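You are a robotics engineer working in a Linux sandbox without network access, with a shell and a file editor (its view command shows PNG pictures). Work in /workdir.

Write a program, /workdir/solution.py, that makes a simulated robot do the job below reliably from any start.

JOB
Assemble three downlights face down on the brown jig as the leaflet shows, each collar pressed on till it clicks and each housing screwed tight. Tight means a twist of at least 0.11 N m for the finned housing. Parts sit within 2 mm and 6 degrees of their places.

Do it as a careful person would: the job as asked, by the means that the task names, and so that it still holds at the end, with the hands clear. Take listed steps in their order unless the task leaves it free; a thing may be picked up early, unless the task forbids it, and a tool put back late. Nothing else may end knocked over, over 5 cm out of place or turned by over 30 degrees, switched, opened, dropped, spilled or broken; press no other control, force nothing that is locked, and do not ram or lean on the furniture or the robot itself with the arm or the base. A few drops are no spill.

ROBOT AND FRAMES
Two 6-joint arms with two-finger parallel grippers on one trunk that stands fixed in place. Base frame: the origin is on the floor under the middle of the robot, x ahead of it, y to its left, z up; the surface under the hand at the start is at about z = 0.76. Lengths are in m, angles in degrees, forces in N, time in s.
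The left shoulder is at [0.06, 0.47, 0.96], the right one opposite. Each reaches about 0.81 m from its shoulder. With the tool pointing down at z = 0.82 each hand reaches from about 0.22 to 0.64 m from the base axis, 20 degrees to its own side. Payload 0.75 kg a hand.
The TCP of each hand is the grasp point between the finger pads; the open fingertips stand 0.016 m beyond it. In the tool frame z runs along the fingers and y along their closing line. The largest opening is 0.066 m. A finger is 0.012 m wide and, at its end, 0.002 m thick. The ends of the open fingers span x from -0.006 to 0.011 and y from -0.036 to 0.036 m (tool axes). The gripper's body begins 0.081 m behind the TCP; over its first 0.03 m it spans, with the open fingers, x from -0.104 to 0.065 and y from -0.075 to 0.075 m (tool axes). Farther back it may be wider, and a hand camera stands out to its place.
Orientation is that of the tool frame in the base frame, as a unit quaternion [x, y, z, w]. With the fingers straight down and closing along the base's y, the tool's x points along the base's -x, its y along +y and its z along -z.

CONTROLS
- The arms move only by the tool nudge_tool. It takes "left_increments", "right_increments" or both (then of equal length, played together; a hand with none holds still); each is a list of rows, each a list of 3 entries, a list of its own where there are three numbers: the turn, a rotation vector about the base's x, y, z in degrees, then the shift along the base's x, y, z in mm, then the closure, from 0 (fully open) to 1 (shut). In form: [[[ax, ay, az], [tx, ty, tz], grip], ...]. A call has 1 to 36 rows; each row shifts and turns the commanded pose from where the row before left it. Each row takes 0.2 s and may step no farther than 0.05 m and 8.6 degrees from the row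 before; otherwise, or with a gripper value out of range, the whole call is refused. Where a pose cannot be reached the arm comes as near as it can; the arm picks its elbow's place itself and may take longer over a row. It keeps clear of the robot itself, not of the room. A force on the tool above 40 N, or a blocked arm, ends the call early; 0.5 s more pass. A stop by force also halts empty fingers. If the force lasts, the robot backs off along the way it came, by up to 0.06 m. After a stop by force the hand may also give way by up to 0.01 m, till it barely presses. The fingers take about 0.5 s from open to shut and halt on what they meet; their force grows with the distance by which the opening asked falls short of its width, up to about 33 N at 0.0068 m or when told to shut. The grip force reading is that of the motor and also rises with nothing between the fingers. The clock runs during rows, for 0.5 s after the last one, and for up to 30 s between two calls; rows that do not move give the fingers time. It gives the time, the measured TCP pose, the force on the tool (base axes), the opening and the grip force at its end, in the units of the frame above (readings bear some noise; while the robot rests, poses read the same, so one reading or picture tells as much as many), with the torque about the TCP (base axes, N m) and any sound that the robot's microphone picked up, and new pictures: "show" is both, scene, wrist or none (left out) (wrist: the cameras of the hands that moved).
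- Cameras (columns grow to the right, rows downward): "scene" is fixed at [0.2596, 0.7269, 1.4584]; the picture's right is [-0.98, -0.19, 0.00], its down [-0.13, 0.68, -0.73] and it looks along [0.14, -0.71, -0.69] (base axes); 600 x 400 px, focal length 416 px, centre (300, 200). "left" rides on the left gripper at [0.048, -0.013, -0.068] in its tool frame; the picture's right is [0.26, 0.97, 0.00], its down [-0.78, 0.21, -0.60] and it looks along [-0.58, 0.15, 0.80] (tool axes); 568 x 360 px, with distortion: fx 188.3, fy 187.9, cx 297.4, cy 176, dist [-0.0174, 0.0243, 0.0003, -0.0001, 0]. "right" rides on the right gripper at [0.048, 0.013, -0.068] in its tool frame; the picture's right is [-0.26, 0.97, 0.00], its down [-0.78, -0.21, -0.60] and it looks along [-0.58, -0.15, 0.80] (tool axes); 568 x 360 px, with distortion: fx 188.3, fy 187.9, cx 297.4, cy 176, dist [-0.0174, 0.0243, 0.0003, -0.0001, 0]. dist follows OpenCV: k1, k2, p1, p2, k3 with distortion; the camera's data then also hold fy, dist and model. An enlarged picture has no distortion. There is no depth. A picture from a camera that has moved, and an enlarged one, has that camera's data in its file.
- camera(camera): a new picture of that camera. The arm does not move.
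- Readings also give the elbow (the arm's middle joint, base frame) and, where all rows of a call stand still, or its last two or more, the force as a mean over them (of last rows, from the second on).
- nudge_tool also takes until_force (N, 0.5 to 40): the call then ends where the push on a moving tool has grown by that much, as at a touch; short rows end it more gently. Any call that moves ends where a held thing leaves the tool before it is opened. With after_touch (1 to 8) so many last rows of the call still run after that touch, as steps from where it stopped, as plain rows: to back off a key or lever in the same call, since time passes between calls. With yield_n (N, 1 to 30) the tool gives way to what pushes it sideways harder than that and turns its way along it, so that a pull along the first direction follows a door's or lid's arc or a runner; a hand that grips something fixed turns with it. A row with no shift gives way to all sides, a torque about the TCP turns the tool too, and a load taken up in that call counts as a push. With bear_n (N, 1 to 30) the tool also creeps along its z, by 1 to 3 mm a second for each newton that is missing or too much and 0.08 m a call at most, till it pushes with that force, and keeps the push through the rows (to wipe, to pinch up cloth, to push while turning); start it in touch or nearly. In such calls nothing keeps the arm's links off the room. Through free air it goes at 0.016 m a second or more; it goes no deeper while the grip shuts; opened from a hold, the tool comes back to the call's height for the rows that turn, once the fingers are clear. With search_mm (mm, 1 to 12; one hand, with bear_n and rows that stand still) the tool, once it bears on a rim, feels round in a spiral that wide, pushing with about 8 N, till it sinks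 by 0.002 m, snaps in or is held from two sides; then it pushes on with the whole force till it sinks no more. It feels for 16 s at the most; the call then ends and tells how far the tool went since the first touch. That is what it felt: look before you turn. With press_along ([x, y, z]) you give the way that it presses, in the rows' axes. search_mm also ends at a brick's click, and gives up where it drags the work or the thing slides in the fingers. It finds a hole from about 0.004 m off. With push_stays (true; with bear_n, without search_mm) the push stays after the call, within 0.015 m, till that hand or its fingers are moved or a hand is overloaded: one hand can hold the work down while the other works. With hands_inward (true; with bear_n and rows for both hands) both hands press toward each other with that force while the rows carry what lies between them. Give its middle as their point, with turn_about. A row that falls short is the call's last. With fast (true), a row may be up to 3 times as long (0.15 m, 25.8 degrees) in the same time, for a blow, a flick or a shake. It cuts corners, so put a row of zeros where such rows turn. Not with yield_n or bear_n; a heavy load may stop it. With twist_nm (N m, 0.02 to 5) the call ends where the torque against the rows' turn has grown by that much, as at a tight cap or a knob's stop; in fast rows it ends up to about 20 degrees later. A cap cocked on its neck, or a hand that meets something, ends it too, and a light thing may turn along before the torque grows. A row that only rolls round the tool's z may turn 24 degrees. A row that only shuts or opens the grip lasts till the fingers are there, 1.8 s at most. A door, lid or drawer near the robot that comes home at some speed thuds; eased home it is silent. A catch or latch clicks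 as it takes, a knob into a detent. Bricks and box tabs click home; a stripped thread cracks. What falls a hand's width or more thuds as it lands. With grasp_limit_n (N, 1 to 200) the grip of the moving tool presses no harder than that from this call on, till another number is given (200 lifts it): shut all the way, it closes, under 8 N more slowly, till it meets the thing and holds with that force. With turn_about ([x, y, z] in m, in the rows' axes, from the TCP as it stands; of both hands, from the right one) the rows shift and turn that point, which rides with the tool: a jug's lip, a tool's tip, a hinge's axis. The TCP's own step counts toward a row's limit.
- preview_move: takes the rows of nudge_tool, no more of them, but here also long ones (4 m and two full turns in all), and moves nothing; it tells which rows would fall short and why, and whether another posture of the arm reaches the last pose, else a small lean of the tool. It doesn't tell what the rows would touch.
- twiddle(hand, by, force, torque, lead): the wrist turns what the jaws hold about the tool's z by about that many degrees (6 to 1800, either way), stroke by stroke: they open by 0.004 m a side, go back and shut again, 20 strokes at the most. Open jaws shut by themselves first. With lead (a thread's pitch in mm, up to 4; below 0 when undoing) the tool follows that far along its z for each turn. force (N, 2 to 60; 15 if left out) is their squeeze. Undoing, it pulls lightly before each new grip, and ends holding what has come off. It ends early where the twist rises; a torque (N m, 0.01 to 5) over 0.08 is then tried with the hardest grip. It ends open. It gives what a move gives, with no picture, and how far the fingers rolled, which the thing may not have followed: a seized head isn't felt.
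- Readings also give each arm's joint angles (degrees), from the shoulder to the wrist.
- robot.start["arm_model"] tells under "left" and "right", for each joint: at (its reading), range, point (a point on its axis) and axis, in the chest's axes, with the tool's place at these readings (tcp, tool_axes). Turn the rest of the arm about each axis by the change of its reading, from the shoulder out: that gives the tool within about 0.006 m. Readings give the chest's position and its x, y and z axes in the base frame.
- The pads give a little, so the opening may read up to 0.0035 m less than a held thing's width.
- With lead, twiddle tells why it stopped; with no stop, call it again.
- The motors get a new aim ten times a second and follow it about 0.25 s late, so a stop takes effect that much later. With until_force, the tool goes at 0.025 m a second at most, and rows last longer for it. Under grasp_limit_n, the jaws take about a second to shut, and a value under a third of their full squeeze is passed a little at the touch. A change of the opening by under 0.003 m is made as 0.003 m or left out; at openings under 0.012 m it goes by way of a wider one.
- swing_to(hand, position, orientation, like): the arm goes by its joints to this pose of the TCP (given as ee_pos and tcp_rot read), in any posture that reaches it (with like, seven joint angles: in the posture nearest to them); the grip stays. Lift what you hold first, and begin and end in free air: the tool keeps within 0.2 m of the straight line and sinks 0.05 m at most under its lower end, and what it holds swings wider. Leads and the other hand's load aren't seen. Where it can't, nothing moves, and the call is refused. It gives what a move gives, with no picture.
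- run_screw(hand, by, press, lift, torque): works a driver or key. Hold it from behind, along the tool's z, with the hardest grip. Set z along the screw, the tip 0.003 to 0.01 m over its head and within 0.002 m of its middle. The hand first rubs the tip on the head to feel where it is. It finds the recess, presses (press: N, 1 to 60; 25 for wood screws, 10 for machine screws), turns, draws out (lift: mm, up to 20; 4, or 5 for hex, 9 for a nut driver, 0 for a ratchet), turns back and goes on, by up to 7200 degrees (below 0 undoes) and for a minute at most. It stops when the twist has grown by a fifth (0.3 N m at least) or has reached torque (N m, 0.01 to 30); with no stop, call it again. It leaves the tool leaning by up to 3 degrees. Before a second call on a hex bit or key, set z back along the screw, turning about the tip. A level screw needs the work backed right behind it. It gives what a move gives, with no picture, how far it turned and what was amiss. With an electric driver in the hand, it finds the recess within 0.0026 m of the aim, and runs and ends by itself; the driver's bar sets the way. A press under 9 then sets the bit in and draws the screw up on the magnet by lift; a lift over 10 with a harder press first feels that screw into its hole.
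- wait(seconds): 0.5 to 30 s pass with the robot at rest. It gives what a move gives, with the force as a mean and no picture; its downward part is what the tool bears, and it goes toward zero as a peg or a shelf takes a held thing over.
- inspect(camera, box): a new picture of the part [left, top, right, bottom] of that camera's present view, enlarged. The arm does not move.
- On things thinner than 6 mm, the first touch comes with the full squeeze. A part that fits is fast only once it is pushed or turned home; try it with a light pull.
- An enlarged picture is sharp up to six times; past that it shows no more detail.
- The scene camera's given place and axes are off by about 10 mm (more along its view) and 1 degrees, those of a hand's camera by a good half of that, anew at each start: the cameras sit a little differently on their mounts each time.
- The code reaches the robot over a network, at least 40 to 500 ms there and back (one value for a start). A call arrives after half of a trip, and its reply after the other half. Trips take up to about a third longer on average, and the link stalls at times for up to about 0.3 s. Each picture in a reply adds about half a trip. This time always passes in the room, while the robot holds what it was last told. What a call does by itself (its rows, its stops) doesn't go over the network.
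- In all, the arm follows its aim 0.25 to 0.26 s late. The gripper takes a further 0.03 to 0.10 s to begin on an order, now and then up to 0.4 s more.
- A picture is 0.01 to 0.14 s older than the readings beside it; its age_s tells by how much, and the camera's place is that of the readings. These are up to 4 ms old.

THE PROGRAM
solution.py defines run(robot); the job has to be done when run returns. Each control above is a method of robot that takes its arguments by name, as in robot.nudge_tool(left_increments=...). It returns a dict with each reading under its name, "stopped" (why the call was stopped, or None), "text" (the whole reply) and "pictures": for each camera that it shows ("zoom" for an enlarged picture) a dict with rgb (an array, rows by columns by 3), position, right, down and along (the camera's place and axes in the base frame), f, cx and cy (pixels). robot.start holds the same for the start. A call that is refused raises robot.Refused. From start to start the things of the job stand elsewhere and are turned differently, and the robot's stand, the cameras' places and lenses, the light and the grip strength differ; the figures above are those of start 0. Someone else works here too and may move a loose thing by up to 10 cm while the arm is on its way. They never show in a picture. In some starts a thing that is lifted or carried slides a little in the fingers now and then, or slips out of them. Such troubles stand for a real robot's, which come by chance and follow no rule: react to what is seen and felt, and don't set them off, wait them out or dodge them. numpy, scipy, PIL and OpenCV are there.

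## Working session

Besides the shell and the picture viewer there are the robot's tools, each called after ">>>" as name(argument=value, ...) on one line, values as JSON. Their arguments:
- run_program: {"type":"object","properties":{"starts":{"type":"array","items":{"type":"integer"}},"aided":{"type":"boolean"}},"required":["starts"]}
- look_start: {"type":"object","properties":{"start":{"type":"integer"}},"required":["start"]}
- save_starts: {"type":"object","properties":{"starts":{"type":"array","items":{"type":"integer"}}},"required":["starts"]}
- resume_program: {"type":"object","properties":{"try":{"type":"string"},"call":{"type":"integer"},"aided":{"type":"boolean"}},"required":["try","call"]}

Start 0 reads:
clock: 0.0
left_ee_pos: [0.3656, 0.2024, 1.0158]
left_tcp_rot: [0.002, 1.0, 0.006, -0.005]
left_contact_force: [0.1, 0.5, 0.9]
left_ft_torque: [-0.02, 0.03, -0.05]
left_width: 0.0659
left_gripper_force: 0.1
left_joint angles: [41.3, 10.0, 0.0, 85.6, -0.1, 85.3, 41.0]
left_elbow: [0.143, 0.3972, 1.245]
right_ee_pos: [0.2682, -0.1072, 1.0673]
right_tcp_rot: [-0.003, 1.0, -0.007, -0.003]
right_contact_force: [0.5, 0.1, -0.1]
right_ft_torque: [0.01, 0.01, 0.01]
right_width: 0.0659
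right_gripper_force: 0.1
right_joint angles: [60.2, 12.4, 0.0, 72.5, 0.0, 96.0, 59.8]
right_elbow: [0.121, -0.364, 1.24]
chest position: [-0.0001, -0.0, 0.9599]
chest axes: [[1.0, 0.0, 0.0], [0.0, 1.0, 0.0], [0.0, 0.0, 1.0]]
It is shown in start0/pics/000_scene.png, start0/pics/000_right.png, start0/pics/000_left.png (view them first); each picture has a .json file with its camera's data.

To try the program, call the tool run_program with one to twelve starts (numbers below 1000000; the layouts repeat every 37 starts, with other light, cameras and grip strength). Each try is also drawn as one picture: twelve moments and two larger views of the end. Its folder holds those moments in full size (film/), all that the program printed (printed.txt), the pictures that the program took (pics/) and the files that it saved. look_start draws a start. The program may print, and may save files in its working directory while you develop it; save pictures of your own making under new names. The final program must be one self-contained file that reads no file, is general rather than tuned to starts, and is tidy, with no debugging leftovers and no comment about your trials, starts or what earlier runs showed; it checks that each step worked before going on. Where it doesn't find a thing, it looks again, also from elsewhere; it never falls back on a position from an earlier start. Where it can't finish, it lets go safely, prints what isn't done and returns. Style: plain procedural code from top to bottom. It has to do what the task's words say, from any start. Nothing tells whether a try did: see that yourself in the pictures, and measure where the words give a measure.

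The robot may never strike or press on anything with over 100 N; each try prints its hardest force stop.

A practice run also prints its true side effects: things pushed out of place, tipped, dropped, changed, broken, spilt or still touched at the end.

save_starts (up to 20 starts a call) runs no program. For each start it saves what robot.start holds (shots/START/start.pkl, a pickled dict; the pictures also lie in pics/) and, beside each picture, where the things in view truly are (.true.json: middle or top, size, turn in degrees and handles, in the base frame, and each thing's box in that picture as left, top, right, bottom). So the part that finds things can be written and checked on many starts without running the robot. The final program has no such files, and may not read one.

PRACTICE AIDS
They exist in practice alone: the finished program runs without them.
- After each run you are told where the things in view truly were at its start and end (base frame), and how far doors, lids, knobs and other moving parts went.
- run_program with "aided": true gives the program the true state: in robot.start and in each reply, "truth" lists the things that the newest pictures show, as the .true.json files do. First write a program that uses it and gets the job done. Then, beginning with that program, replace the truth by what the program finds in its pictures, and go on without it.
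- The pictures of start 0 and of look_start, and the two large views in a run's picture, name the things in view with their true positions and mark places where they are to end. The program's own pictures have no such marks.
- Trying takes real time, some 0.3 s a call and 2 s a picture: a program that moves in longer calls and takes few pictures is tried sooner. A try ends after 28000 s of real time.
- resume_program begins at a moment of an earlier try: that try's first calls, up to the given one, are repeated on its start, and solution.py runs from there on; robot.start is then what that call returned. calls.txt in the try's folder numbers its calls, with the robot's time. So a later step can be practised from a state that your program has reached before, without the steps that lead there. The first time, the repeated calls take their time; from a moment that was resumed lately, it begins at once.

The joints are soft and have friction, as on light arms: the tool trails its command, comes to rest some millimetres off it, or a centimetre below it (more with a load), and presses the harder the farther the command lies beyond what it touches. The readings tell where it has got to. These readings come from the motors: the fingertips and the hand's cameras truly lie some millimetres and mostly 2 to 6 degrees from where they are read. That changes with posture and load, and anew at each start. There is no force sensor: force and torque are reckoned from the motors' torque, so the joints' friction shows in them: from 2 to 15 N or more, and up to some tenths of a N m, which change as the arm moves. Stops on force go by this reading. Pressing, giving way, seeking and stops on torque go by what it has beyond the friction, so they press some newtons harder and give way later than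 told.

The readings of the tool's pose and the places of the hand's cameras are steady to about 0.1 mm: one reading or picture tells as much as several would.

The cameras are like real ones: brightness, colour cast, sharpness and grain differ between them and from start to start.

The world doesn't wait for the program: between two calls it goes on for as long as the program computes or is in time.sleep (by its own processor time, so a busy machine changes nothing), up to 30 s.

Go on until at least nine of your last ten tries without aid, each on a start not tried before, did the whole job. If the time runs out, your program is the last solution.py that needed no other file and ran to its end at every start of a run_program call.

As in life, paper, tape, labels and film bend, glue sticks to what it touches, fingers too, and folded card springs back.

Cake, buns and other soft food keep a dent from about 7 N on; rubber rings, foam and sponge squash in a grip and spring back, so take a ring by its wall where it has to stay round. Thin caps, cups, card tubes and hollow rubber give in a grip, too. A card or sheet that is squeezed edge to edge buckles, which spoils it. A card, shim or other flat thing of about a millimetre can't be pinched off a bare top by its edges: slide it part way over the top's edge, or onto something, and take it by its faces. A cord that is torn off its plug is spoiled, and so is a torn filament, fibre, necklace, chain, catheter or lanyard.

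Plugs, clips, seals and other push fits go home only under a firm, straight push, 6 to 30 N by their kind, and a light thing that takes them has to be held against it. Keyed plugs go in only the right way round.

```bash
cd /workdir; ls -laR . | head -50; cat start0/pics/*.json; nproc; free -g; python3 -c "import cv2, scipy, numpy; print(cv2.__version__, scipy.__version__, numpy.__version__)"; pip list 2>/dev/null
```

```text
.:
total 16
drwxr-xr-x  4 agent agent 4096 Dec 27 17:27 .
drwxr-xr-x 22 root  root  4096 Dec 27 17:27 ..
drwxr-xr-x  2 agent agent 4096 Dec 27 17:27 pics
drwxr-xr-x  3 agent agent 4096 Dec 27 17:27 start0

./pics:
total 8
drwxr-xr-x 2 agent agent 4096 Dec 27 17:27 .
drwxr-xr-x 4 agent agent 4096 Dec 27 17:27 ..

./start0:
total 12
drwxr-xr-x 3 agent agent 4096 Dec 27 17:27 .
drwxr-xr-x 4 agent agent 4096 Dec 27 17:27 ..
drwxr-xr-x 2 agent agent 4096 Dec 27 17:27 pics

./start0/pics:
total 988
drwxr-xr-x 2 agent agent   4096 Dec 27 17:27 .
drwxr-xr-x 3 agent agent   4096 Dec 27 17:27 ..
-rw-r--r-- 1 agent agent    276 Jan  1  1970 000_left.json
-rw-r--r-- 1 agent agent 284481 Jan  1  1970 000_left.png
-rw-r--r-- 1 agent agent    275 Jan  1  1970 000_right.json
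-rw-r--r-- 1 agent agent 287203 Jan  1  1970 000_right.png
-rw-r--r-- 1 agent agent    196 Jan  1  1970 000_scene.json
-rw-r--r-- 1 agent agent 410074 Jan  1  1970 000_scene.png
{"position": [0.3182, 0.1887, 1.0838], "right": [-0.2533, 0.9673, 0.013], "down": [0.7818, 0.1967, 0.5916], "along": [0.5697, 0.1601, -0.8061], "f": 188.3, "cx": 297.4, "cy": 176.0, "fy": 187.9, "dist": [-0.0174, 0.0243, 0.0003, -0.0001, 0], "model": "radial", "age_s": 0.037}{"position": [0.221, -0.094, 1.1364], "right": [0.2504, 0.9681, -0.014], "down": [0.7797, -0.193, 0.5958], "along": [0.574, -0.1601, -0.8031], "f": 188.3, "cx": 297.4, "cy": 176.0, "fy": 187.9, "dist": [-0.0174, 0.0243, 0.0003, -0.0001, 0], "model": "radial", "age_s": 0.025}{"position": [0.2596, 0.7269, 1.4584], "right": [-0.982, -0.189, 0.0], "down": [-0.1301, 0.676, -0.7254], "along": [0.1371, -0.7123, -0.6884], "f": 416.1, "cx": 300.0, "cy": 200.0, "age_s": 0.033}2
               total        used        free      shared  buff/cache   available
Mem:               3           0           3           0           0           3
Swap:              0           0           0
4.12.0 1.16.1 2.3.5
```

View /workdir/start0/pics/000_scene.png

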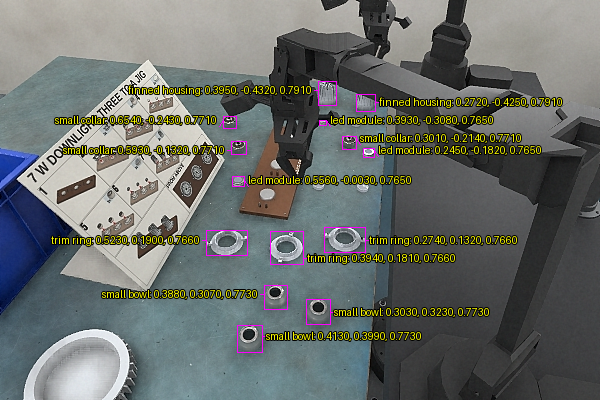

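View /workdir/start0/pics/000_right.png

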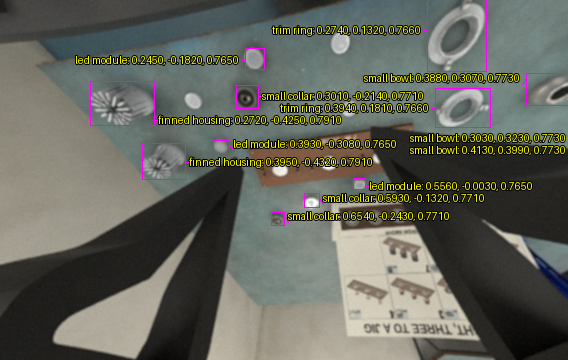

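View /workdir/start0/pics/000_left.png

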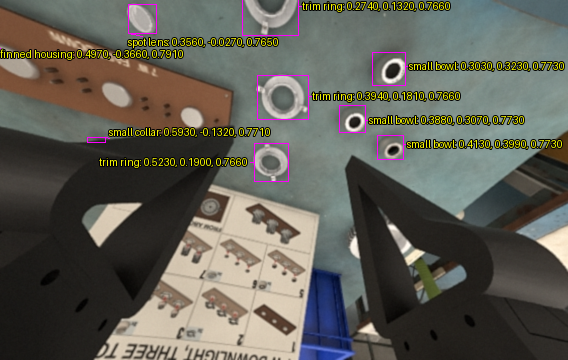

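>>> save_starts(starts=[0,1,2,3,4,5,6,7,8,9,10,11,12,13,14,15,16,17,18,19])

```text
shots/0: start.pkl, pics/000_scene.true.json, pics/000_right.true.json, pics/000_left.true.json
shots/1: start.pkl, pics/000_scene.true.json, pics/000_right.true.json, pics/000_left.true.json
shots/2: start.pkl, pics/000_scene.true.json, pics/000_right.true.json, pics/000_left.true.json
shots/3: start.pkl, pics/000_scene.true.json, pics/000_right.true.json, pics/000_left.true.json
shots/4: start.pkl, pics/000_scene.true.json, pics/000_right.true.json, pics/000_left.true.json
shots/5: start.pkl, pics/000_scene.true.json, pics/000_right.true.json, pics/000_left.true.json
shots/6: start.pkl, pics/000_scene.true.json, pics/000_right.true.json, pics/000_left.true.json
shots/7: start.pkl, pics/000_scene.true.json, pics/000_right.true.json, pics/000_left.true.json
shots/8: start.pkl, pics/000_scene.true.json, pics/000_right.true.json, pics/000_left.true.json
shots/9: start.pkl, pics/000_scene.true.json, pics/000_right.true.json, pics/000_left.true.json
shots/10: start.pkl, pics/000_scene.true.json, pics/000_right.true.json, pics/000_left.true.json
shots/11: start.pkl, pics/000_scene.true.json, pics/000_right.true.json, pics/000_left.true.json
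shots/12: start.pkl, pics/000_scene.true.json, pics/000_right.true.json, pics/000_left.true.json
shots/13: start.pkl, pics/000_scene.true.json, pics/000_right.true.json, pics/000_left.true.json
shots/14: start.pkl, pics/000_scene.true.json, pics/000_right.true.json, pics/000_left.true.json
shots/15: start.pkl, pics/000_scene.true.json, pics/000_right.true.json, pics/000_left.true.json
shots/16: start.pkl, pics/000_scene.true.json, pics/000_right.true.json, pics/000_left.true.json
shots/17: start.pkl, pics/000_scene.true.json, pics/000_right.true.json, pics/000_left.true.json
shots/18: start.pkl, pics/000_scene.true.json, pics/000_right.true.json, pics/000_left.true.json
shots/19: start.pkl, pics/000_scene.true.json, pics/000_right.true.json, pics/000_left.true.json
```

```bash
cd /workdir; ls -R shots | head -30; cat shots/0/pics/*scene*.true.json; python3 -c "
import pickle
d=pickle.load(open('shots/0/start.pkl','rb'))
for k,v in d.items():
    if k!='pictures': print(k,v)
print({k:list(v) for k,v in d['pictures'].items()})
"
```

```text
shots:
0
1
10
11
12
13
14
15
16
17
18
19
2
3
4
5
6
7
8
9

shots/0:
pics
start.pkl

shots/0/pics:
000_left.json
000_left.png
000_left.true.json
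{"time_s": 0.0, "things": [{"name": "trim ring", "centre": [0.274, 0.132, 0.766], "size": [0.088, 0.07, 0.013], "yaw": 2.0, "tilt": 0, "foot_top_z": [0.76, 0.773], "box": [324, 227, 365, 252]}, {"name": "small bowl", "centre": [0.388, 0.307, 0.773], "size": [0.044, 0.044, 0.026], "yaw": 72.0, "tilt": 0, "foot_top_z": [0.76, 0.786], "box": [264, 285, 287, 309]}, {"name": "led module", "centre": [0.393, -0.308, 0.765], "size": [0.03, 0.029, 0.01], "yaw": -129.0, "tilt": 0, "foot_top_z": [0.76, 0.769], "box": [319, 120, 326, 125]}, {"name": "trim ring", "centre": [0.394, 0.181, 0.766], "size": [0.088, 0.07, 0.013], "yaw": 84.0, "tilt": 0, "foot_top_z": [0.76, 0.773], "box": [270, 231, 303, 264]}, {"name": "small bowl", "centre": [0.303, 0.323, 0.773], "size": [0.044, 0.044, 0.026], "yaw": -97.0, "tilt": 0, "foot_top_z": [0.76, 0.786], "box": [306, 299, 330, 324]}, {"name": "spot lens", "centre": [0.356, -0.027, 0.765], "size": [0.027, 0.026, 0.01], "yaw": 72.0, "tilt": 0, "foot_top_z": [0.76, 0.77]}, {"name": "led module", "centre": [0.556, -0.003, 0.765], "size": [0.03, 0.029, 0.01], "yaw": 162.0, "tilt": 0, "foot_top_z": [0.76, 0.769], "box": [232, 176, 244, 186]}, {"name": "trim ring", "centre": [0.523, 0.19, 0.766], "size": [0.088, 0.07, 0.013], "yaw": 23.0, "tilt": 0, "foot_top_z": [0.76, 0.773], "box": [206, 230, 247, 255]}, {"name": "small bowl", "centre": [0.413, 0.399, 0.773], "size": [0.044, 0.044, 0.026], "yaw": 155.0, "tilt": 0, "foot_top_z": [0.76, 0.786], "box": [237, 325, 262, 352]}, {"name": "led module", "centre": [0.245, -0.182, 0.765], "size": [0.03, 0.029, 0.01], "yaw": 13.0, "tilt": 0, "foot_top_z": [0.76, 0.769], "box": [363, 148, 374, 157]}, {"name": "small collar", "centre": [0.301, -0.214, 0.771], "size": [0.038, 0.038, 0.023], "yaw": -90.0, "tilt":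 0, "foot_top_z": [0.76, 0.783], "box": [342, 136, 356, 149]}, {"name": "finned housing", "centre": [0.272, -0.425, 0.791], "size": [0.057, 0.057, 0.062], "yaw": -164.0, "tilt": 0, "foot_top_z": [0.76, 0.822], "box": [356, 94, 375, 111]}, {"name": "small collar", "centre": [0.654, -0.243, 0.771], "size": [0.038, 0.038, 0.023], "yaw": -178.0, "tilt": 0, "foot_top_z": [0.76, 0.783], "box": [223, 116, 236, 128]}, {"name": "finned housing", "centre": [0.395, -0.432, 0.791], "size": [0.057, 0.057, 0.062], "yaw": -118.0, "tilt": 0, "foot_top_z": [0.76, 0.822], "box": [318, 81, 336, 105]}, {"name": "small collar", "centre": [0.593, -0.132, 0.771], "size": [0.038, 0.038, 0.023], "yaw": 137.0, "tilt": 0, "foot_top_z": [0.76, 0.783], "box": [231, 141, 246, 154]}, {"name": "finned housing", "centre": [0.497, -0.366, 0.791], "size": [0.057, 0.057, 0.062], "yaw": -47.0, "tilt": 0, "foot_top_z": [0.76, 0.822]}]}stopped None
text clock: 0.0
left_ee_pos: [0.3656, 0.2024, 1.0158]
left_tcp_rot: [0.002, 1.0, 0.006, -0.005]
left_contact_force: [0.1, 0.5, 0.9]
left_ft_torque: [-0.02, 0.03, -0.05]
left_width: 0.0659
left_gripper_force: 0.1
left_joint angles: [41.3, 10.0, 0.0, 85.6, -0.1, 85.3, 41.0]
left_elbow: [0.143, 0.3972, 1.245]
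right_ee_pos: [0.2682, -0.1072, 1.0673]
right_tcp_rot: [-0.003, 1.0, -0.007, -0.003]
right_contact_force: [0.5, 0.1, -0.1]
right_ft_torque: [0.01, 0.01, 0.01]
right_width: 0.0659
right_gripper_force: 0.1
right_joint angles: [60.2, 12.4, 0.0, 72.5, 0.0, 96.0, 59.8]
right_elbow: [0.121, -0.364, 1.24]
chest position: [-0.0001, -0.0, 0.9599]
chest axes: [[1.0, 0.0, 0.0], [0.0, 1.0, 0.0], [0.0, 0.0, 1.0]]
clock 0.0
left_ee_pos [0.3656, 0.2024, 1.0158]
left_tcp_rot [0.002, 1.0, 0.006, -0.005]
left_contact_force [0.1, 0.5, 0.9]
left_ft_torque [-0.02, 0.03, -0.05]
left_width 0.0659
left_gripper_force 0.1
left_joint angles [41.3, 10.0, 0.0, 85.6, -0.1, 85.3, 41.0]
left_elbow [0.143, 0.3972, 1.245]
right_ee_pos [0.2682, -0.1072, 1.0673]
right_tcp_rot [-0.003, 1.0, -0.007, -0.003]
right_contact_force [0.5, 0.1, -0.1]
right_ft_torque [0.01, 0.01, 0.01]
right_width 0.0659
right_gripper_force 0.1
right_joint angles [60.2, 12.4, 0.0, 72.5, 0.0, 96.0, 59.8]
right_elbow [0.121, -0.364, 1.24]
chest position [-0.0001, -0.0, 0.9599]
chest axes [[1.0, 0.0, 0.0], [0.0, 1.0, 0.0], [0.0, 0.0, 1.0]]
arm_model {'left': {'at': [41.25, 10.03, 0.0, 85.61, -0.05, 85.29, 41.03], 'range': [[-175.0, 175.0], [-104.0, 70.0], [0.0, 0.0], [2.0, 178.0], [-175.0, 175.0], [-105.0, 126.0], [-175.0, 175.0]], 'point': [[0.06, 0.47, -0.048], [0.06, 0.47, 0.0], [0.06, 0.47, 0.0], [0.1434, 0.3969, 0.285], [0.293, 0.2656, 0.2654], [0.3678, 0.2, 0.2555], [0.3666, 0.2012, 0.1508]], 'axis': [[0.0, 0.0, -1.0], [0.6594, 0.7518, 0.0], [0.0, 0.0, 0.0], [0.6594, 0.7518, 0.0], [-0.7482, 0.6562, 0.0984], [0.6595, 0.7517, 0.0009], [0.0117, -0.0115, 0.9999]], 'slides': [False, False, False, False, False, False, False], 'tcp': [0.3656, 0.2023, 0.0558], 'tool_axes': [[-0.9999, 0.0031, 0.0109], [0.0032, 0.9999, 0.0115], [-0.0109, 0.0115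, -0.9999]]}, 'right': {'at': [60.19, 12.37, 0.0, 72.49, -0.03, 96.0, 59.84], 'range': [[-175.0, 175.0], [-104.0, 70.0], [0.0, 0.0], [2.0, 178.0], [-175.0, 175.0], [-105.0, 126.0], [-175.0, 175.0]], 'point': [[0.06, -0.47, -0.0481], [0.06, -0.47, 0.0], [0.06, -0.47, 0.0], [0.1209, -0.3638, 0.2803], [0.2199, -0.191, 0.2982], [0.2694, -0.1045, 0.3072], [0.2687, -0.1059, 0.2025]], 'axis': [[0.0, 0.0, 1.0], [-0.8677, 0.4972, 0.0], [0.0, 0.0, 0.0], [-0.8677, 0.4972, 0.0], [0.4952, 0.8642, 0.0897], [-0.8676, 0.4972, -0.0005], [-0.007, -0.0132, -0.9999]], 'slides': [False, False, False, False, False, False, False], 'tcp': [0.2681, -0.1072, 0.1075], 'tool_axes': [[-1.0, -0.0051, 0.0063], [-0.0052, 0.9999, -0.0132], [-0.0062, -0.0132, -0.9999]]}}
{'scene': ['position', 'right', 'down', 'along', 'f', 'cx', 'cy', 'age_s', 'rgb'], 'right': ['position', 'right', 'down', 'along', 'f', 'cx', 'cy', 'fy', 'dist', 'model', 'age_s', 'rgb'], 'left': ['position', 'right', 'down', 'along', 'f', 'cx', 'cy', 'fy', 'dist', 'model', 'age_s', 'rgb']}
```

```bash
cd /workdir; cat > montage.py <<'E'
import sys
from PIL import Image
def montage(files, cols, out, scale=1.0):
    ims=[Image.open(f).convert('RGB') if isinstance(f,str) else Image.fromarray(f) for f in files]
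    ims=[i.resize((int(i.width*scale),int(i.height*scale)),Image.LANCZOS) for i in ims]
    w=max(i.width for i in ims);h=max(i.height for i in ims)
    rows=(len(ims)+cols-1)//cols
    M=Image.new('RGB',(w*cols,h*rows))
    for k,i in enumerate(ims): M.paste(i,((k%cols)*w,(k//cols)*h))
    M.save(out)
if __name__=='__main__':
    montage(sys.argv[4:],int(sys.argv[2]),sys.argv[1],float(sys.argv[3]))
E
mkdir -p v; python3 montage.py v/a.png 3 1 shots/{0,1,2,3,4,5,6,7,8}/pics/000_scene.png;  python3 montage.py v/b.png 3 1 shots/{9,10,11,12,13,14,15,16,17}/pics/000_scene.png
```

```text
(no output)
```

View /workdir/v/a.png

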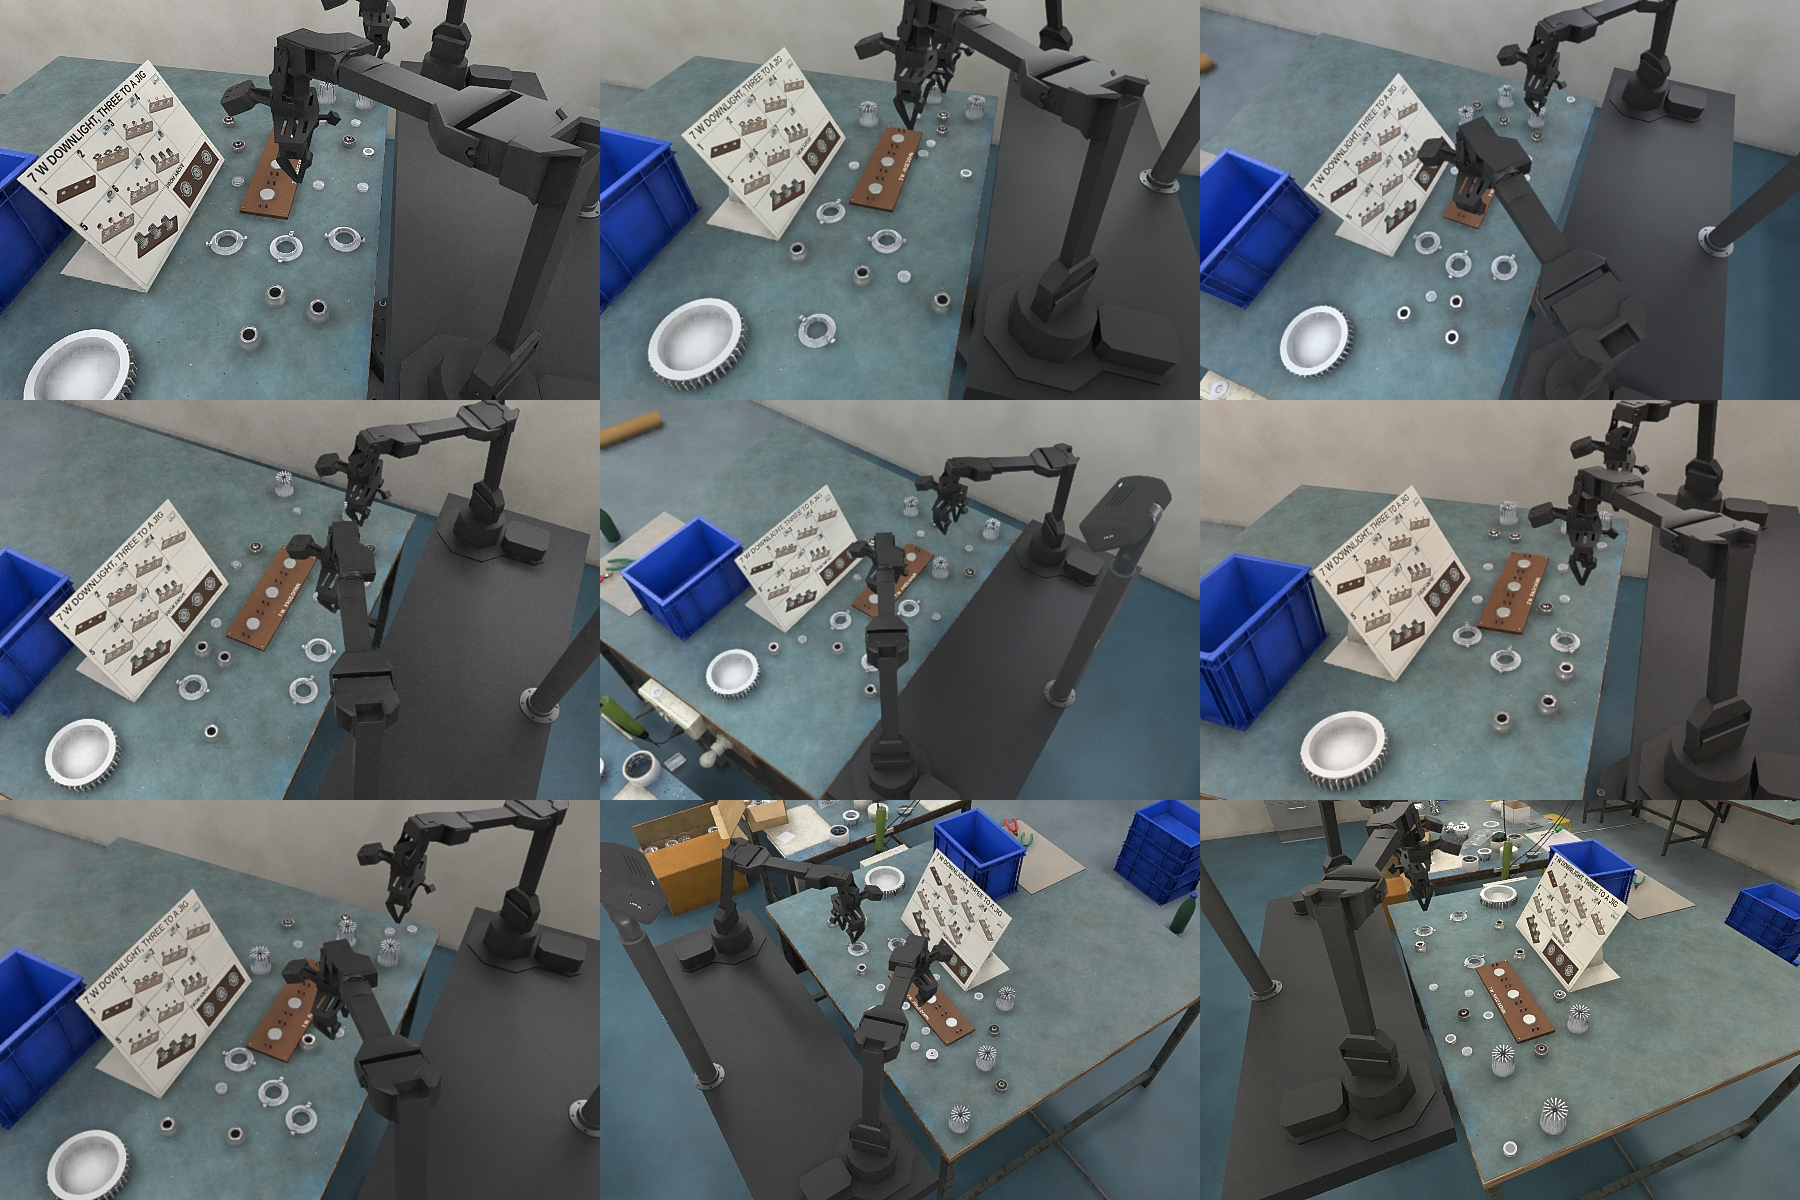

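View /workdir/v/b.png

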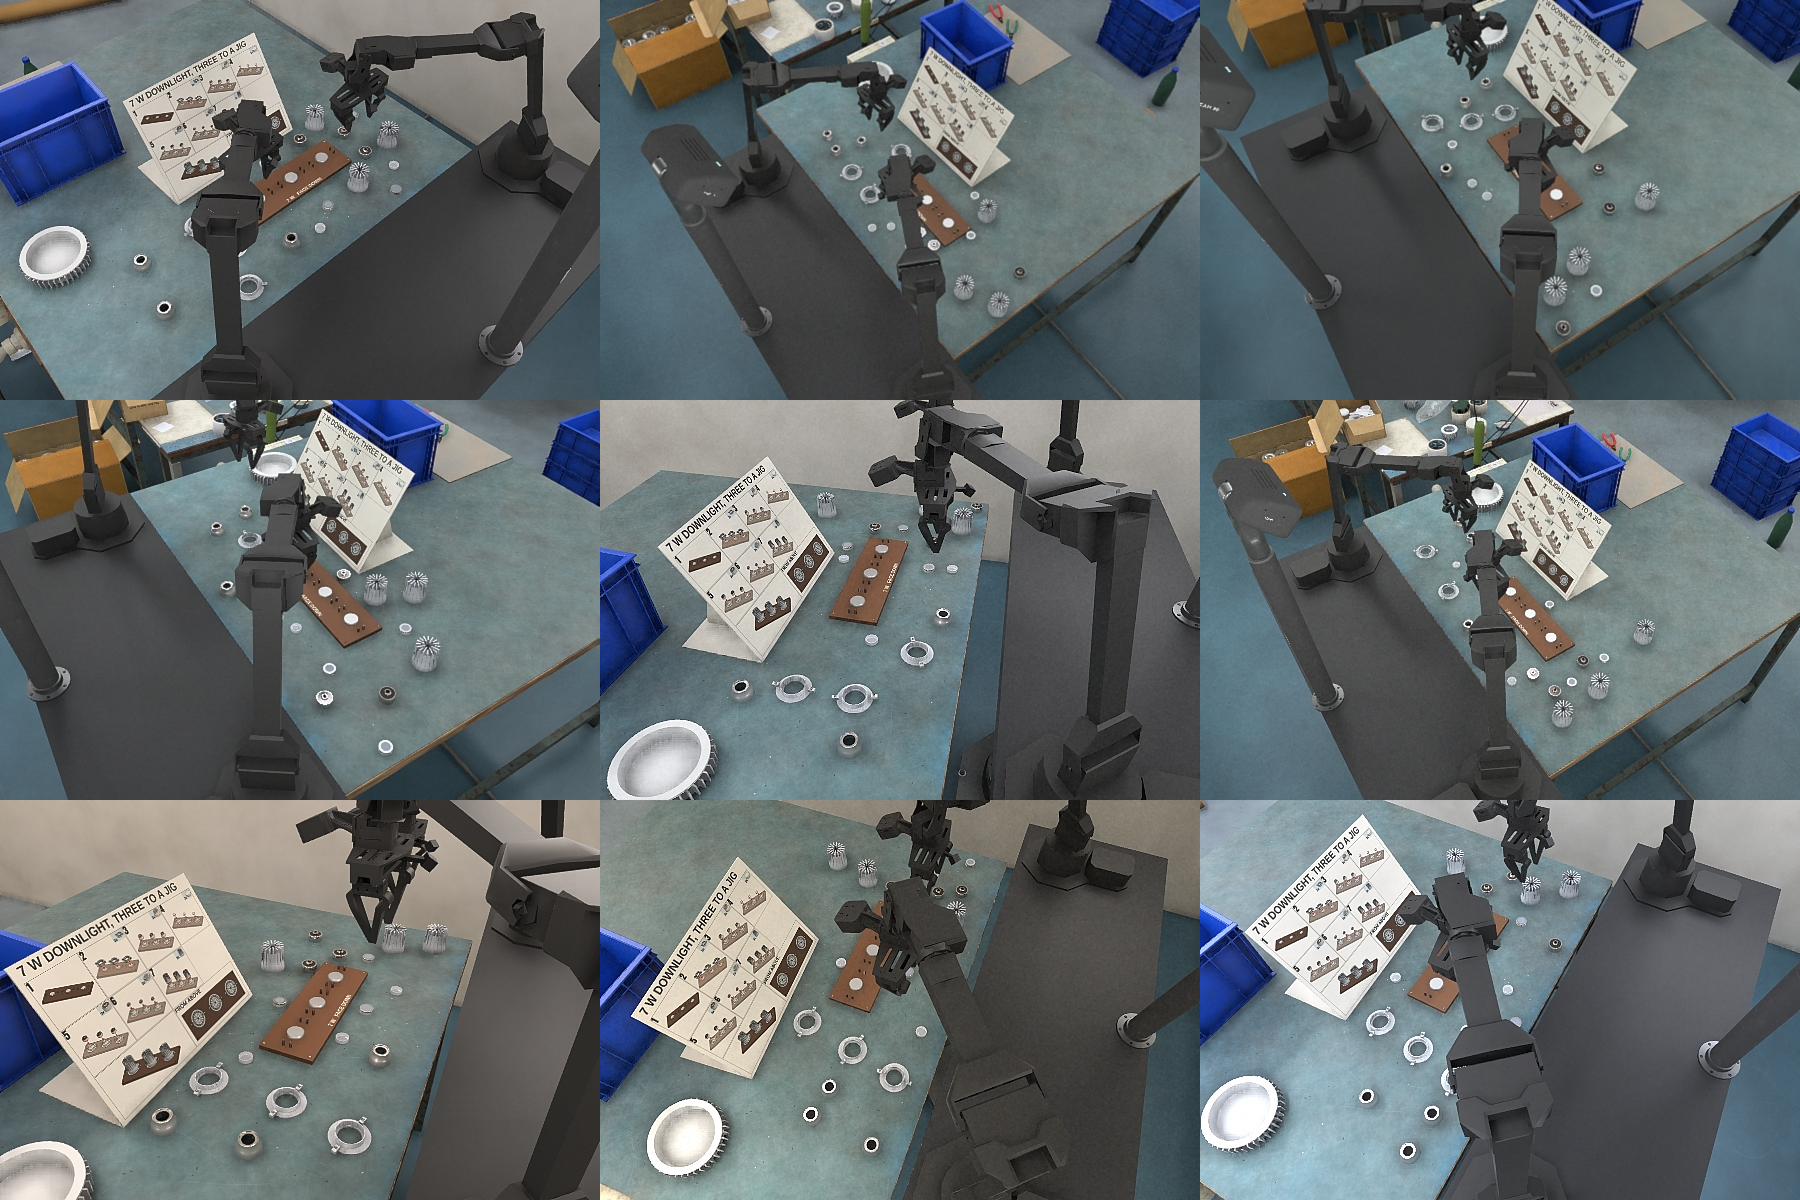

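```bash
cd /workdir; cat > solution.py <<'E'
import numpy as np
def run(robot):
    for box in ([0,70,260,330],[0,130,130,260],[80,90,210,220],[60,200,190,330],[140,150,260,270],[250,140,380,270],[180,240,380,370],[230,100,380,200]):
        r=robot.inspect(camera='scene',box=box)
        print(r['text'][:300], r['pictures']['zoom']['rgb'].shape)
E
python3 - <<'E'
import json,glob,collections
import numpy as np
D=collections.defaultdict(list)
for s in range(20):
    seen={}
    for f in glob.glob(f'shots/{s}/pics/*.true.json'):
        for t in json.load(open(f))['things']:
            seen[(t['name'],tuple(t['centre']))]=t
    print(s,collections.Counter(k[0] for k in seen))
    for k,t in seen.items(): D[k[0]].append(t['centre']+[t['tilt']])
for k,v in D.items():
    v=np.array(v);print(k,len(v),v.min(0),v.max(0))
E
```

```text
0 Counter({'trim ring': 3, 'small bowl': 3, 'led module': 3, 'small collar': 3, 'finned housing': 3, 'spot lens': 1})
1 Counter({'trim ring': 3, 'small bowl': 3, 'led module': 3, 'small collar': 3, 'spot lens': 2, 'finned housing': 2})
2 Counter({'trim ring': 3, 'small bowl': 3, 'led module': 3, 'small collar': 3, 'finned housing': 3, 'spot lens': 1})
3 Counter({'trim ring': 3, 'small bowl': 3, 'led module': 3, 'small collar': 3, 'finned housing': 3, 'spot lens': 1})
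4 Counter({'trim ring': 3, 'small bowl': 3, 'led module': 3, 'small collar': 3, 'finned housing': 3, 'spot lens': 1})
5 Counter({'trim ring': 3, 'small bowl': 3, 'small collar': 3, 'finned housing': 3, 'led module': 2, 'spot lens': 1})
6 Counter({'trim ring': 3, 'small bowl': 3, 'led module': 3, 'small collar': 3, 'finned housing': 3, 'spot lens': 1})
7 Counter({'trim ring': 3, 'small bowl': 3, 'led module': 3, 'small collar': 3, 'finned housing': 3, 'spot lens': 1})
8 Counter({'trim ring': 3, 'small bowl': 3, 'led module': 3, 'small collar': 3, 'spot lens': 2, 'finned housing': 2})
9 Counter({'trim ring': 3, 'small bowl': 3, 'led module': 3, 'small collar': 3, 'spot lens': 2, 'finned housing': 2})
10 Counter({'trim ring': 3, 'small bowl': 3, 'led module': 3, 'small collar': 3, 'finned housing': 3, 'spot lens': 1})
11 Counter({'trim ring': 3, 'small bowl': 3, 'led module': 3, 'small collar': 3, 'spot lens': 2, 'finned housing': 2})
12 Counter({'trim ring': 3, 'small bowl': 3, 'spot lens': 3, 'led module': 3, 'small collar': 2, 'finned housing': 2})
13 Counter({'trim ring': 3, 'small bowl': 3, 'led module': 3, 'small collar': 3, 'spot lens': 2, 'finned housing': 2})
14 Counter({'trim ring': 3, 'small bowl': 3, 'led module': 3, 'small collar': 3, 'finned housing': 3, 'spot lens': 1})
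15 Counter({'trim ring': 3, 'small bowl': 3, 'led module': 3, 'small collar': 3, 'spot lens': 2, 'finned housing': 2})
16 Counter({'trim ring': 3, 'small bowl': 3, 'led module': 3, 'small collar': 3, 'spot lens': 2, 'finned housing': 2})
17 Counter({'trim ring': 3, 'small bowl': 3, 'led module': 3, 'small collar': 3, 'spot lens': 2, 'finned housing': 2})
18 Counter({'trim ring': 3, 'small bowl': 3, 'led module': 3, 'small collar': 3, 'finned housing': 3, 'spot lens': 1})
19 Counter({'trim ring': 3, 'small bowl': 3, 'spot lens': 3, 'led module': 3, 'small collar': 2, 'finned housing': 2})
trim ring 60 [ 0.274 -0.053  0.766  0.   ] [0.586 0.541 0.766 0.   ]
small bowl 60 [ 0.243 -0.041  0.773  0.   ] [0.661 0.528 0.773 0.   ]
led module 59 [ 0.239 -0.658  0.765  0.   ] [0.665 0.29  0.765 0.   ]
spot lens 32 [ 0.253 -0.365  0.765  0.   ] [0.51  0.379 0.765 0.   ]
small collar 58 [ 0.252 -0.493  0.771  0.   ] [ 0.68  -0.007  0.771  0.   ]
finned housing 50 [ 0.268 -0.637  0.791  0.   ] [ 0.743 -0.087  0.791  0.   ]
```

>>> run_program(starts=[15])

```text
start 15: the program ran to its end; ended at 1 s after 8 calls; force stops 0; side effects: none; picture: runs/002_start15/film.png
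truly, at the start (base frame, m): trim ring middle [0.289, 0.279, 0.766], turned 74.0 degrees; small bowl middle [0.296, 0.081, 0.773], turned 134.0 degrees; led module middle [0.552, -0.006, 0.765], turned 39.0 degrees; trim ring middle [0.412, 0.255, 0.766], turned -102.0 degrees; small bowl middle [0.425, 0.366, 0.773], turned -161.0 degrees; spot lens middle [0.382, 0.054, 0.765], turned -64.0 degrees; led module middle [0.367, -0.06, 0.765], turned 172.0 degrees; trim ring middle [0.563, 0.266, 0.766], turned -89.0 degrees; small bowl middle [0.573, 0.383, 0.773], turned -26.0 degrees; spot lens middle [0.327, -0.159, 0.765], turned -34.0 degrees; led module middle [0.43, -0.274, 0.765], turned -158.0 degrees; small collar middle [0.549, -0.166, 0.771], turned -20.0 degrees; finned housing middle [0.289, -0.4, 0.791], turned 50.0 degrees; small collar middle [0.595, -0.317, 0.771], turned 66.0 degrees; finned housing middle [0.388, -0.356, 0.791], turned -172.0 degrees; small collar middle [0.499, -0.25, 0.771], turned -84.0 degrees
truly, at the end (base frame, m): trim ring middle [0.289, 0.279, 0.766], turned 74.0 degrees; small bowl middle [0.296, 0.081, 0.773], turned 134.0 degrees; led module middle [0.552, -0.006, 0.765], turned 39.0 degrees; trim ring middle [0.412, 0.255, 0.766], turned -102.0 degrees; small bowl middle [0.425, 0.366, 0.773], turned -161.0 degrees; led module middle [0.367, -0.06, 0.765], turned 172.0 degrees; trim ring middle [0.563, 0.266, 0.766], turned -89.0 degrees; small bowl middle [0.573, 0.383, 0.773], turned -26.0 degrees; spot lens middle [0.327, -0.159, 0.765], turned -34.0 degrees; led module middle [0.43, -0.274, 0.765], turned -158.0 degrees; small collar middle [0.549, -0.166, 0.771], turned -20.0 degrees; finned housing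 middle [0.289, -0.4, 0.791], turned 50.0 degrees; small collar middle [0.595, -0.317, 0.771], turned 66.0 degrees; finned housing middle [0.388, -0.356, 0.791], turned -172.0 degrees; small collar middle [0.499, -0.25, 0.771], turned -84.0 degrees; finned housing middle [0.636, -0.139, 0.791], turned -79.0 degrees
1.54 times; it has an f, cx and cy of its own (400, 600, 3)
3.08 times; it has an f, cx and cy of its own (400, 600, 3)
3.08 times; it has an f, cx and cy of its own (400, 600, 3)
3.08 times; it has an f, cx and cy of its own (400, 600, 3)
3.33 times; it has an f, cx and cy of its own (400, 600, 3)
3.08 times; it has an f, cx and cy of its own (400, 600, 3)
3.00 times; it has an f, cx and cy of its own (400, 600, 3)
4.00 times; it has an f, cx and cy of its own (400, 600, 3)
```

```bash
cd /workdir; ls -R runs/002_start15; cat runs/002_start15/calls.txt; python3 montage.py v/a.png 3 1 runs/002_start15/pics/*zoom*.png
```

```text
runs/002_start15:
calls.txt
film
film.png
pics
printed.txt
solution.py

runs/002_start15/film:
00_0s.png
01_0s.png
02_0s.png
03_0s.png
04_0s.png
05_0s.png
06_1s.png
07_1s.png
08_1s.png
09_1s.png
10_1s.png
11_1s.png

runs/002_start15/pics:
000_left.json
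000_left.png
000_right.json
000_right.png
000_scene.json
000_scene.png
001_zoom.json
001_zoom.png
002_zoom.json
002_zoom.png
003_zoom.json
003_zoom.png
004_zoom.json
004_zoom.png
005_zoom.json
005_zoom.png
006_zoom.json
006_zoom.png
007_zoom.json
007_zoom.png
008_zoom.json
008_zoom.png
1 0.1 s inspect
2 0.1 s inspect
3 0.2 s inspect
4 0.3 s inspect
5 0.4 s inspect
6 0.4 s inspect
7 0.5 s inspect
8 0.6 s inspect
```

View /workdir/v/a.png

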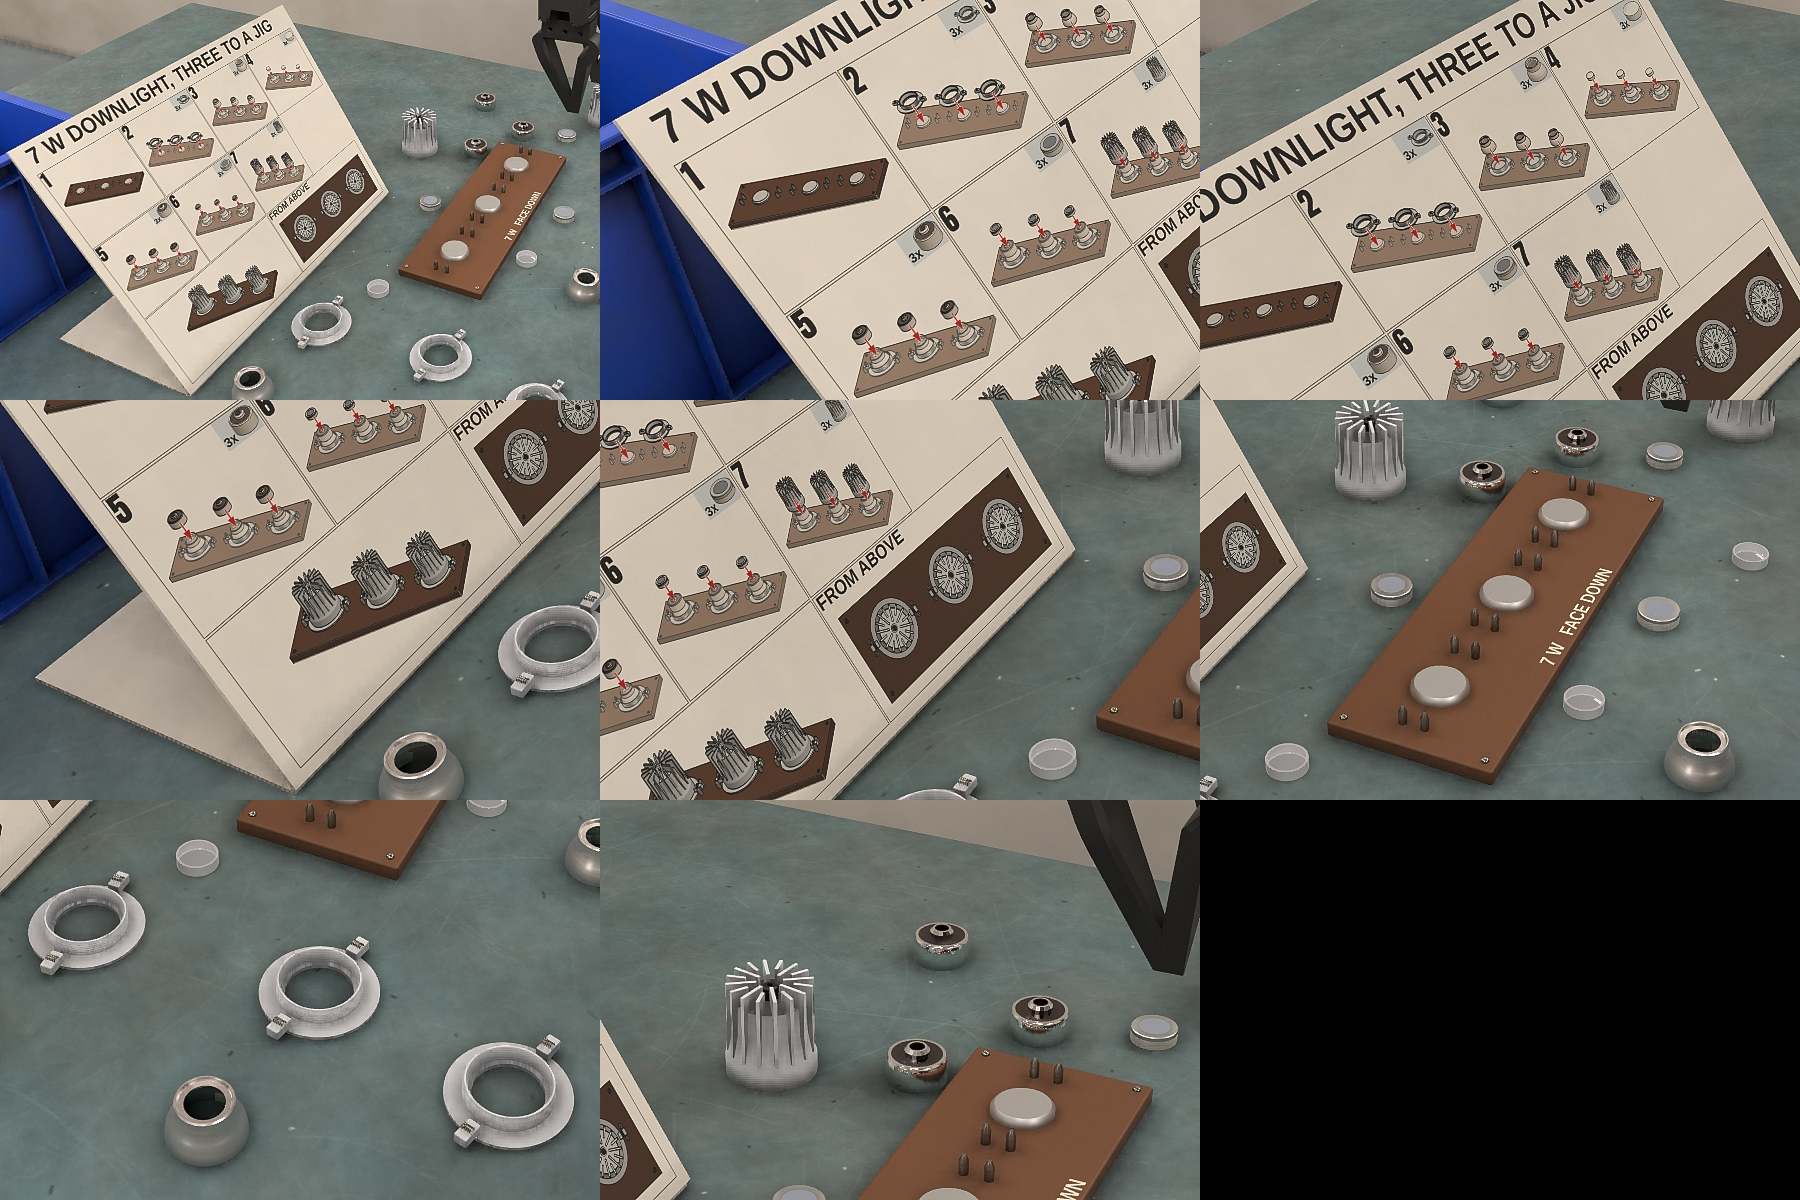

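```bash
cd /workdir; cat > solution.py <<'E'
import numpy as np
def run(robot):
    for c in ([118,160],[155,140],[188,118],[105,240],[143,208],[178,178],[150,265],[212,205]):
        r=robot.inspect(camera='scene',box=[c[0]-45,c[1]-35,c[0]+45,c[1]+25])
    for c in ([286,300],[247,342],[246,258],[273,155],[310,165],[279,200],[294,235]):
        r=robot.inspect(camera='scene',box=[c[0]-36,c[1]-24,c[0]+36,c[1]+24])
E
```

```text
(no output)
```

>>> run_program(starts=[15])

```text
start 15: the program ran to its end; ended at 1 s after 15 calls; force stops 0; side effects: none; picture: runs/003_start15/film.png
truly, at the start (base frame, m): trim ring middle [0.289, 0.279, 0.766], turned 74.0 degrees; small bowl middle [0.296, 0.081, 0.773], turned 134.0 degrees; led module middle [0.552, -0.006, 0.765], turned 39.0 degrees; trim ring middle [0.412, 0.255, 0.766], turned -102.0 degrees; small bowl middle [0.425, 0.366, 0.773], turned -161.0 degrees; spot lens middle [0.382, 0.054, 0.765], turned -64.0 degrees; led module middle [0.367, -0.06, 0.765], turned 172.0 degrees; trim ring middle [0.563, 0.266, 0.766], turned -89.0 degrees; small bowl middle [0.573, 0.383, 0.773], turned -26.0 degrees; spot lens middle [0.327, -0.159, 0.765], turned -34.0 degrees; led module middle [0.43, -0.274, 0.765], turned -158.0 degrees; small collar middle [0.549, -0.166, 0.771], turned -20.0 degrees; finned housing middle [0.289, -0.4, 0.791], turned 50.0 degrees; small collar middle [0.595, -0.317, 0.771], turned 66.0 degrees; finned housing middle [0.388, -0.356, 0.791], turned -172.0 degrees; small collar middle [0.499, -0.25, 0.771], turned -84.0 degrees
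truly, at the end (base frame, m): trim ring middle [0.289, 0.279, 0.766], turned 74.0 degrees; small bowl middle [0.296, 0.081, 0.773], turned 134.0 degrees; led module middle [0.552, -0.006, 0.765], turned 39.0 degrees; trim ring middle [0.412, 0.255, 0.766], turned -102.0 degrees; small bowl middle [0.425, 0.366, 0.773], turned -161.0 degrees; led module middle [0.367, -0.06, 0.765], turned 172.0 degrees; trim ring middle [0.563, 0.266, 0.766], turned -89.0 degrees; small bowl middle [0.573, 0.383, 0.773], turned -26.0 degrees; spot lens middle [0.327, -0.159, 0.765], turned -34.0 degrees; led module middle [0.43, -0.274, 0.765], turned -158.0 degrees; small collar middle [0.549, -0.166, 0.771], turned -20.0 degrees; finned housing middle [0.289, -0.4, 0.791], turned 50.0 degrees; small collar middle [0.595, -0.317, 0.771], turned 66.0 degrees; finned housing middle [0.388, -0.356, 0.791], turned -172.0 degrees; small collar middle [0.499, -0.25, 0.771], turned -84.0 degrees; finned housing middle [0.636, -0.139, 0.791], turned -79.0 degrees
```

```bash
cd /workdir; d=$(ls -d runs/* | tail -1); python3 montage.py v/a.png 3 1 $(ls $d/pics/*zoom*.png | head -8); python3 montage.py v/b.png 3 1 $(ls $d/pics/*zoom*.png | tail -7); cat $d/pics/015_zoom.json
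```

```text
{"position": [0.1655, 0.7774, 1.3901], "right": [-0.9144, -0.4049, 0.0], "down": [-0.2376, 0.5365, -0.8098], "along": [0.3279, -0.7405, -0.5867], "f": 4035.1, "cx": 350.0, "cy": -91.7, "age_s": 0.021}
```

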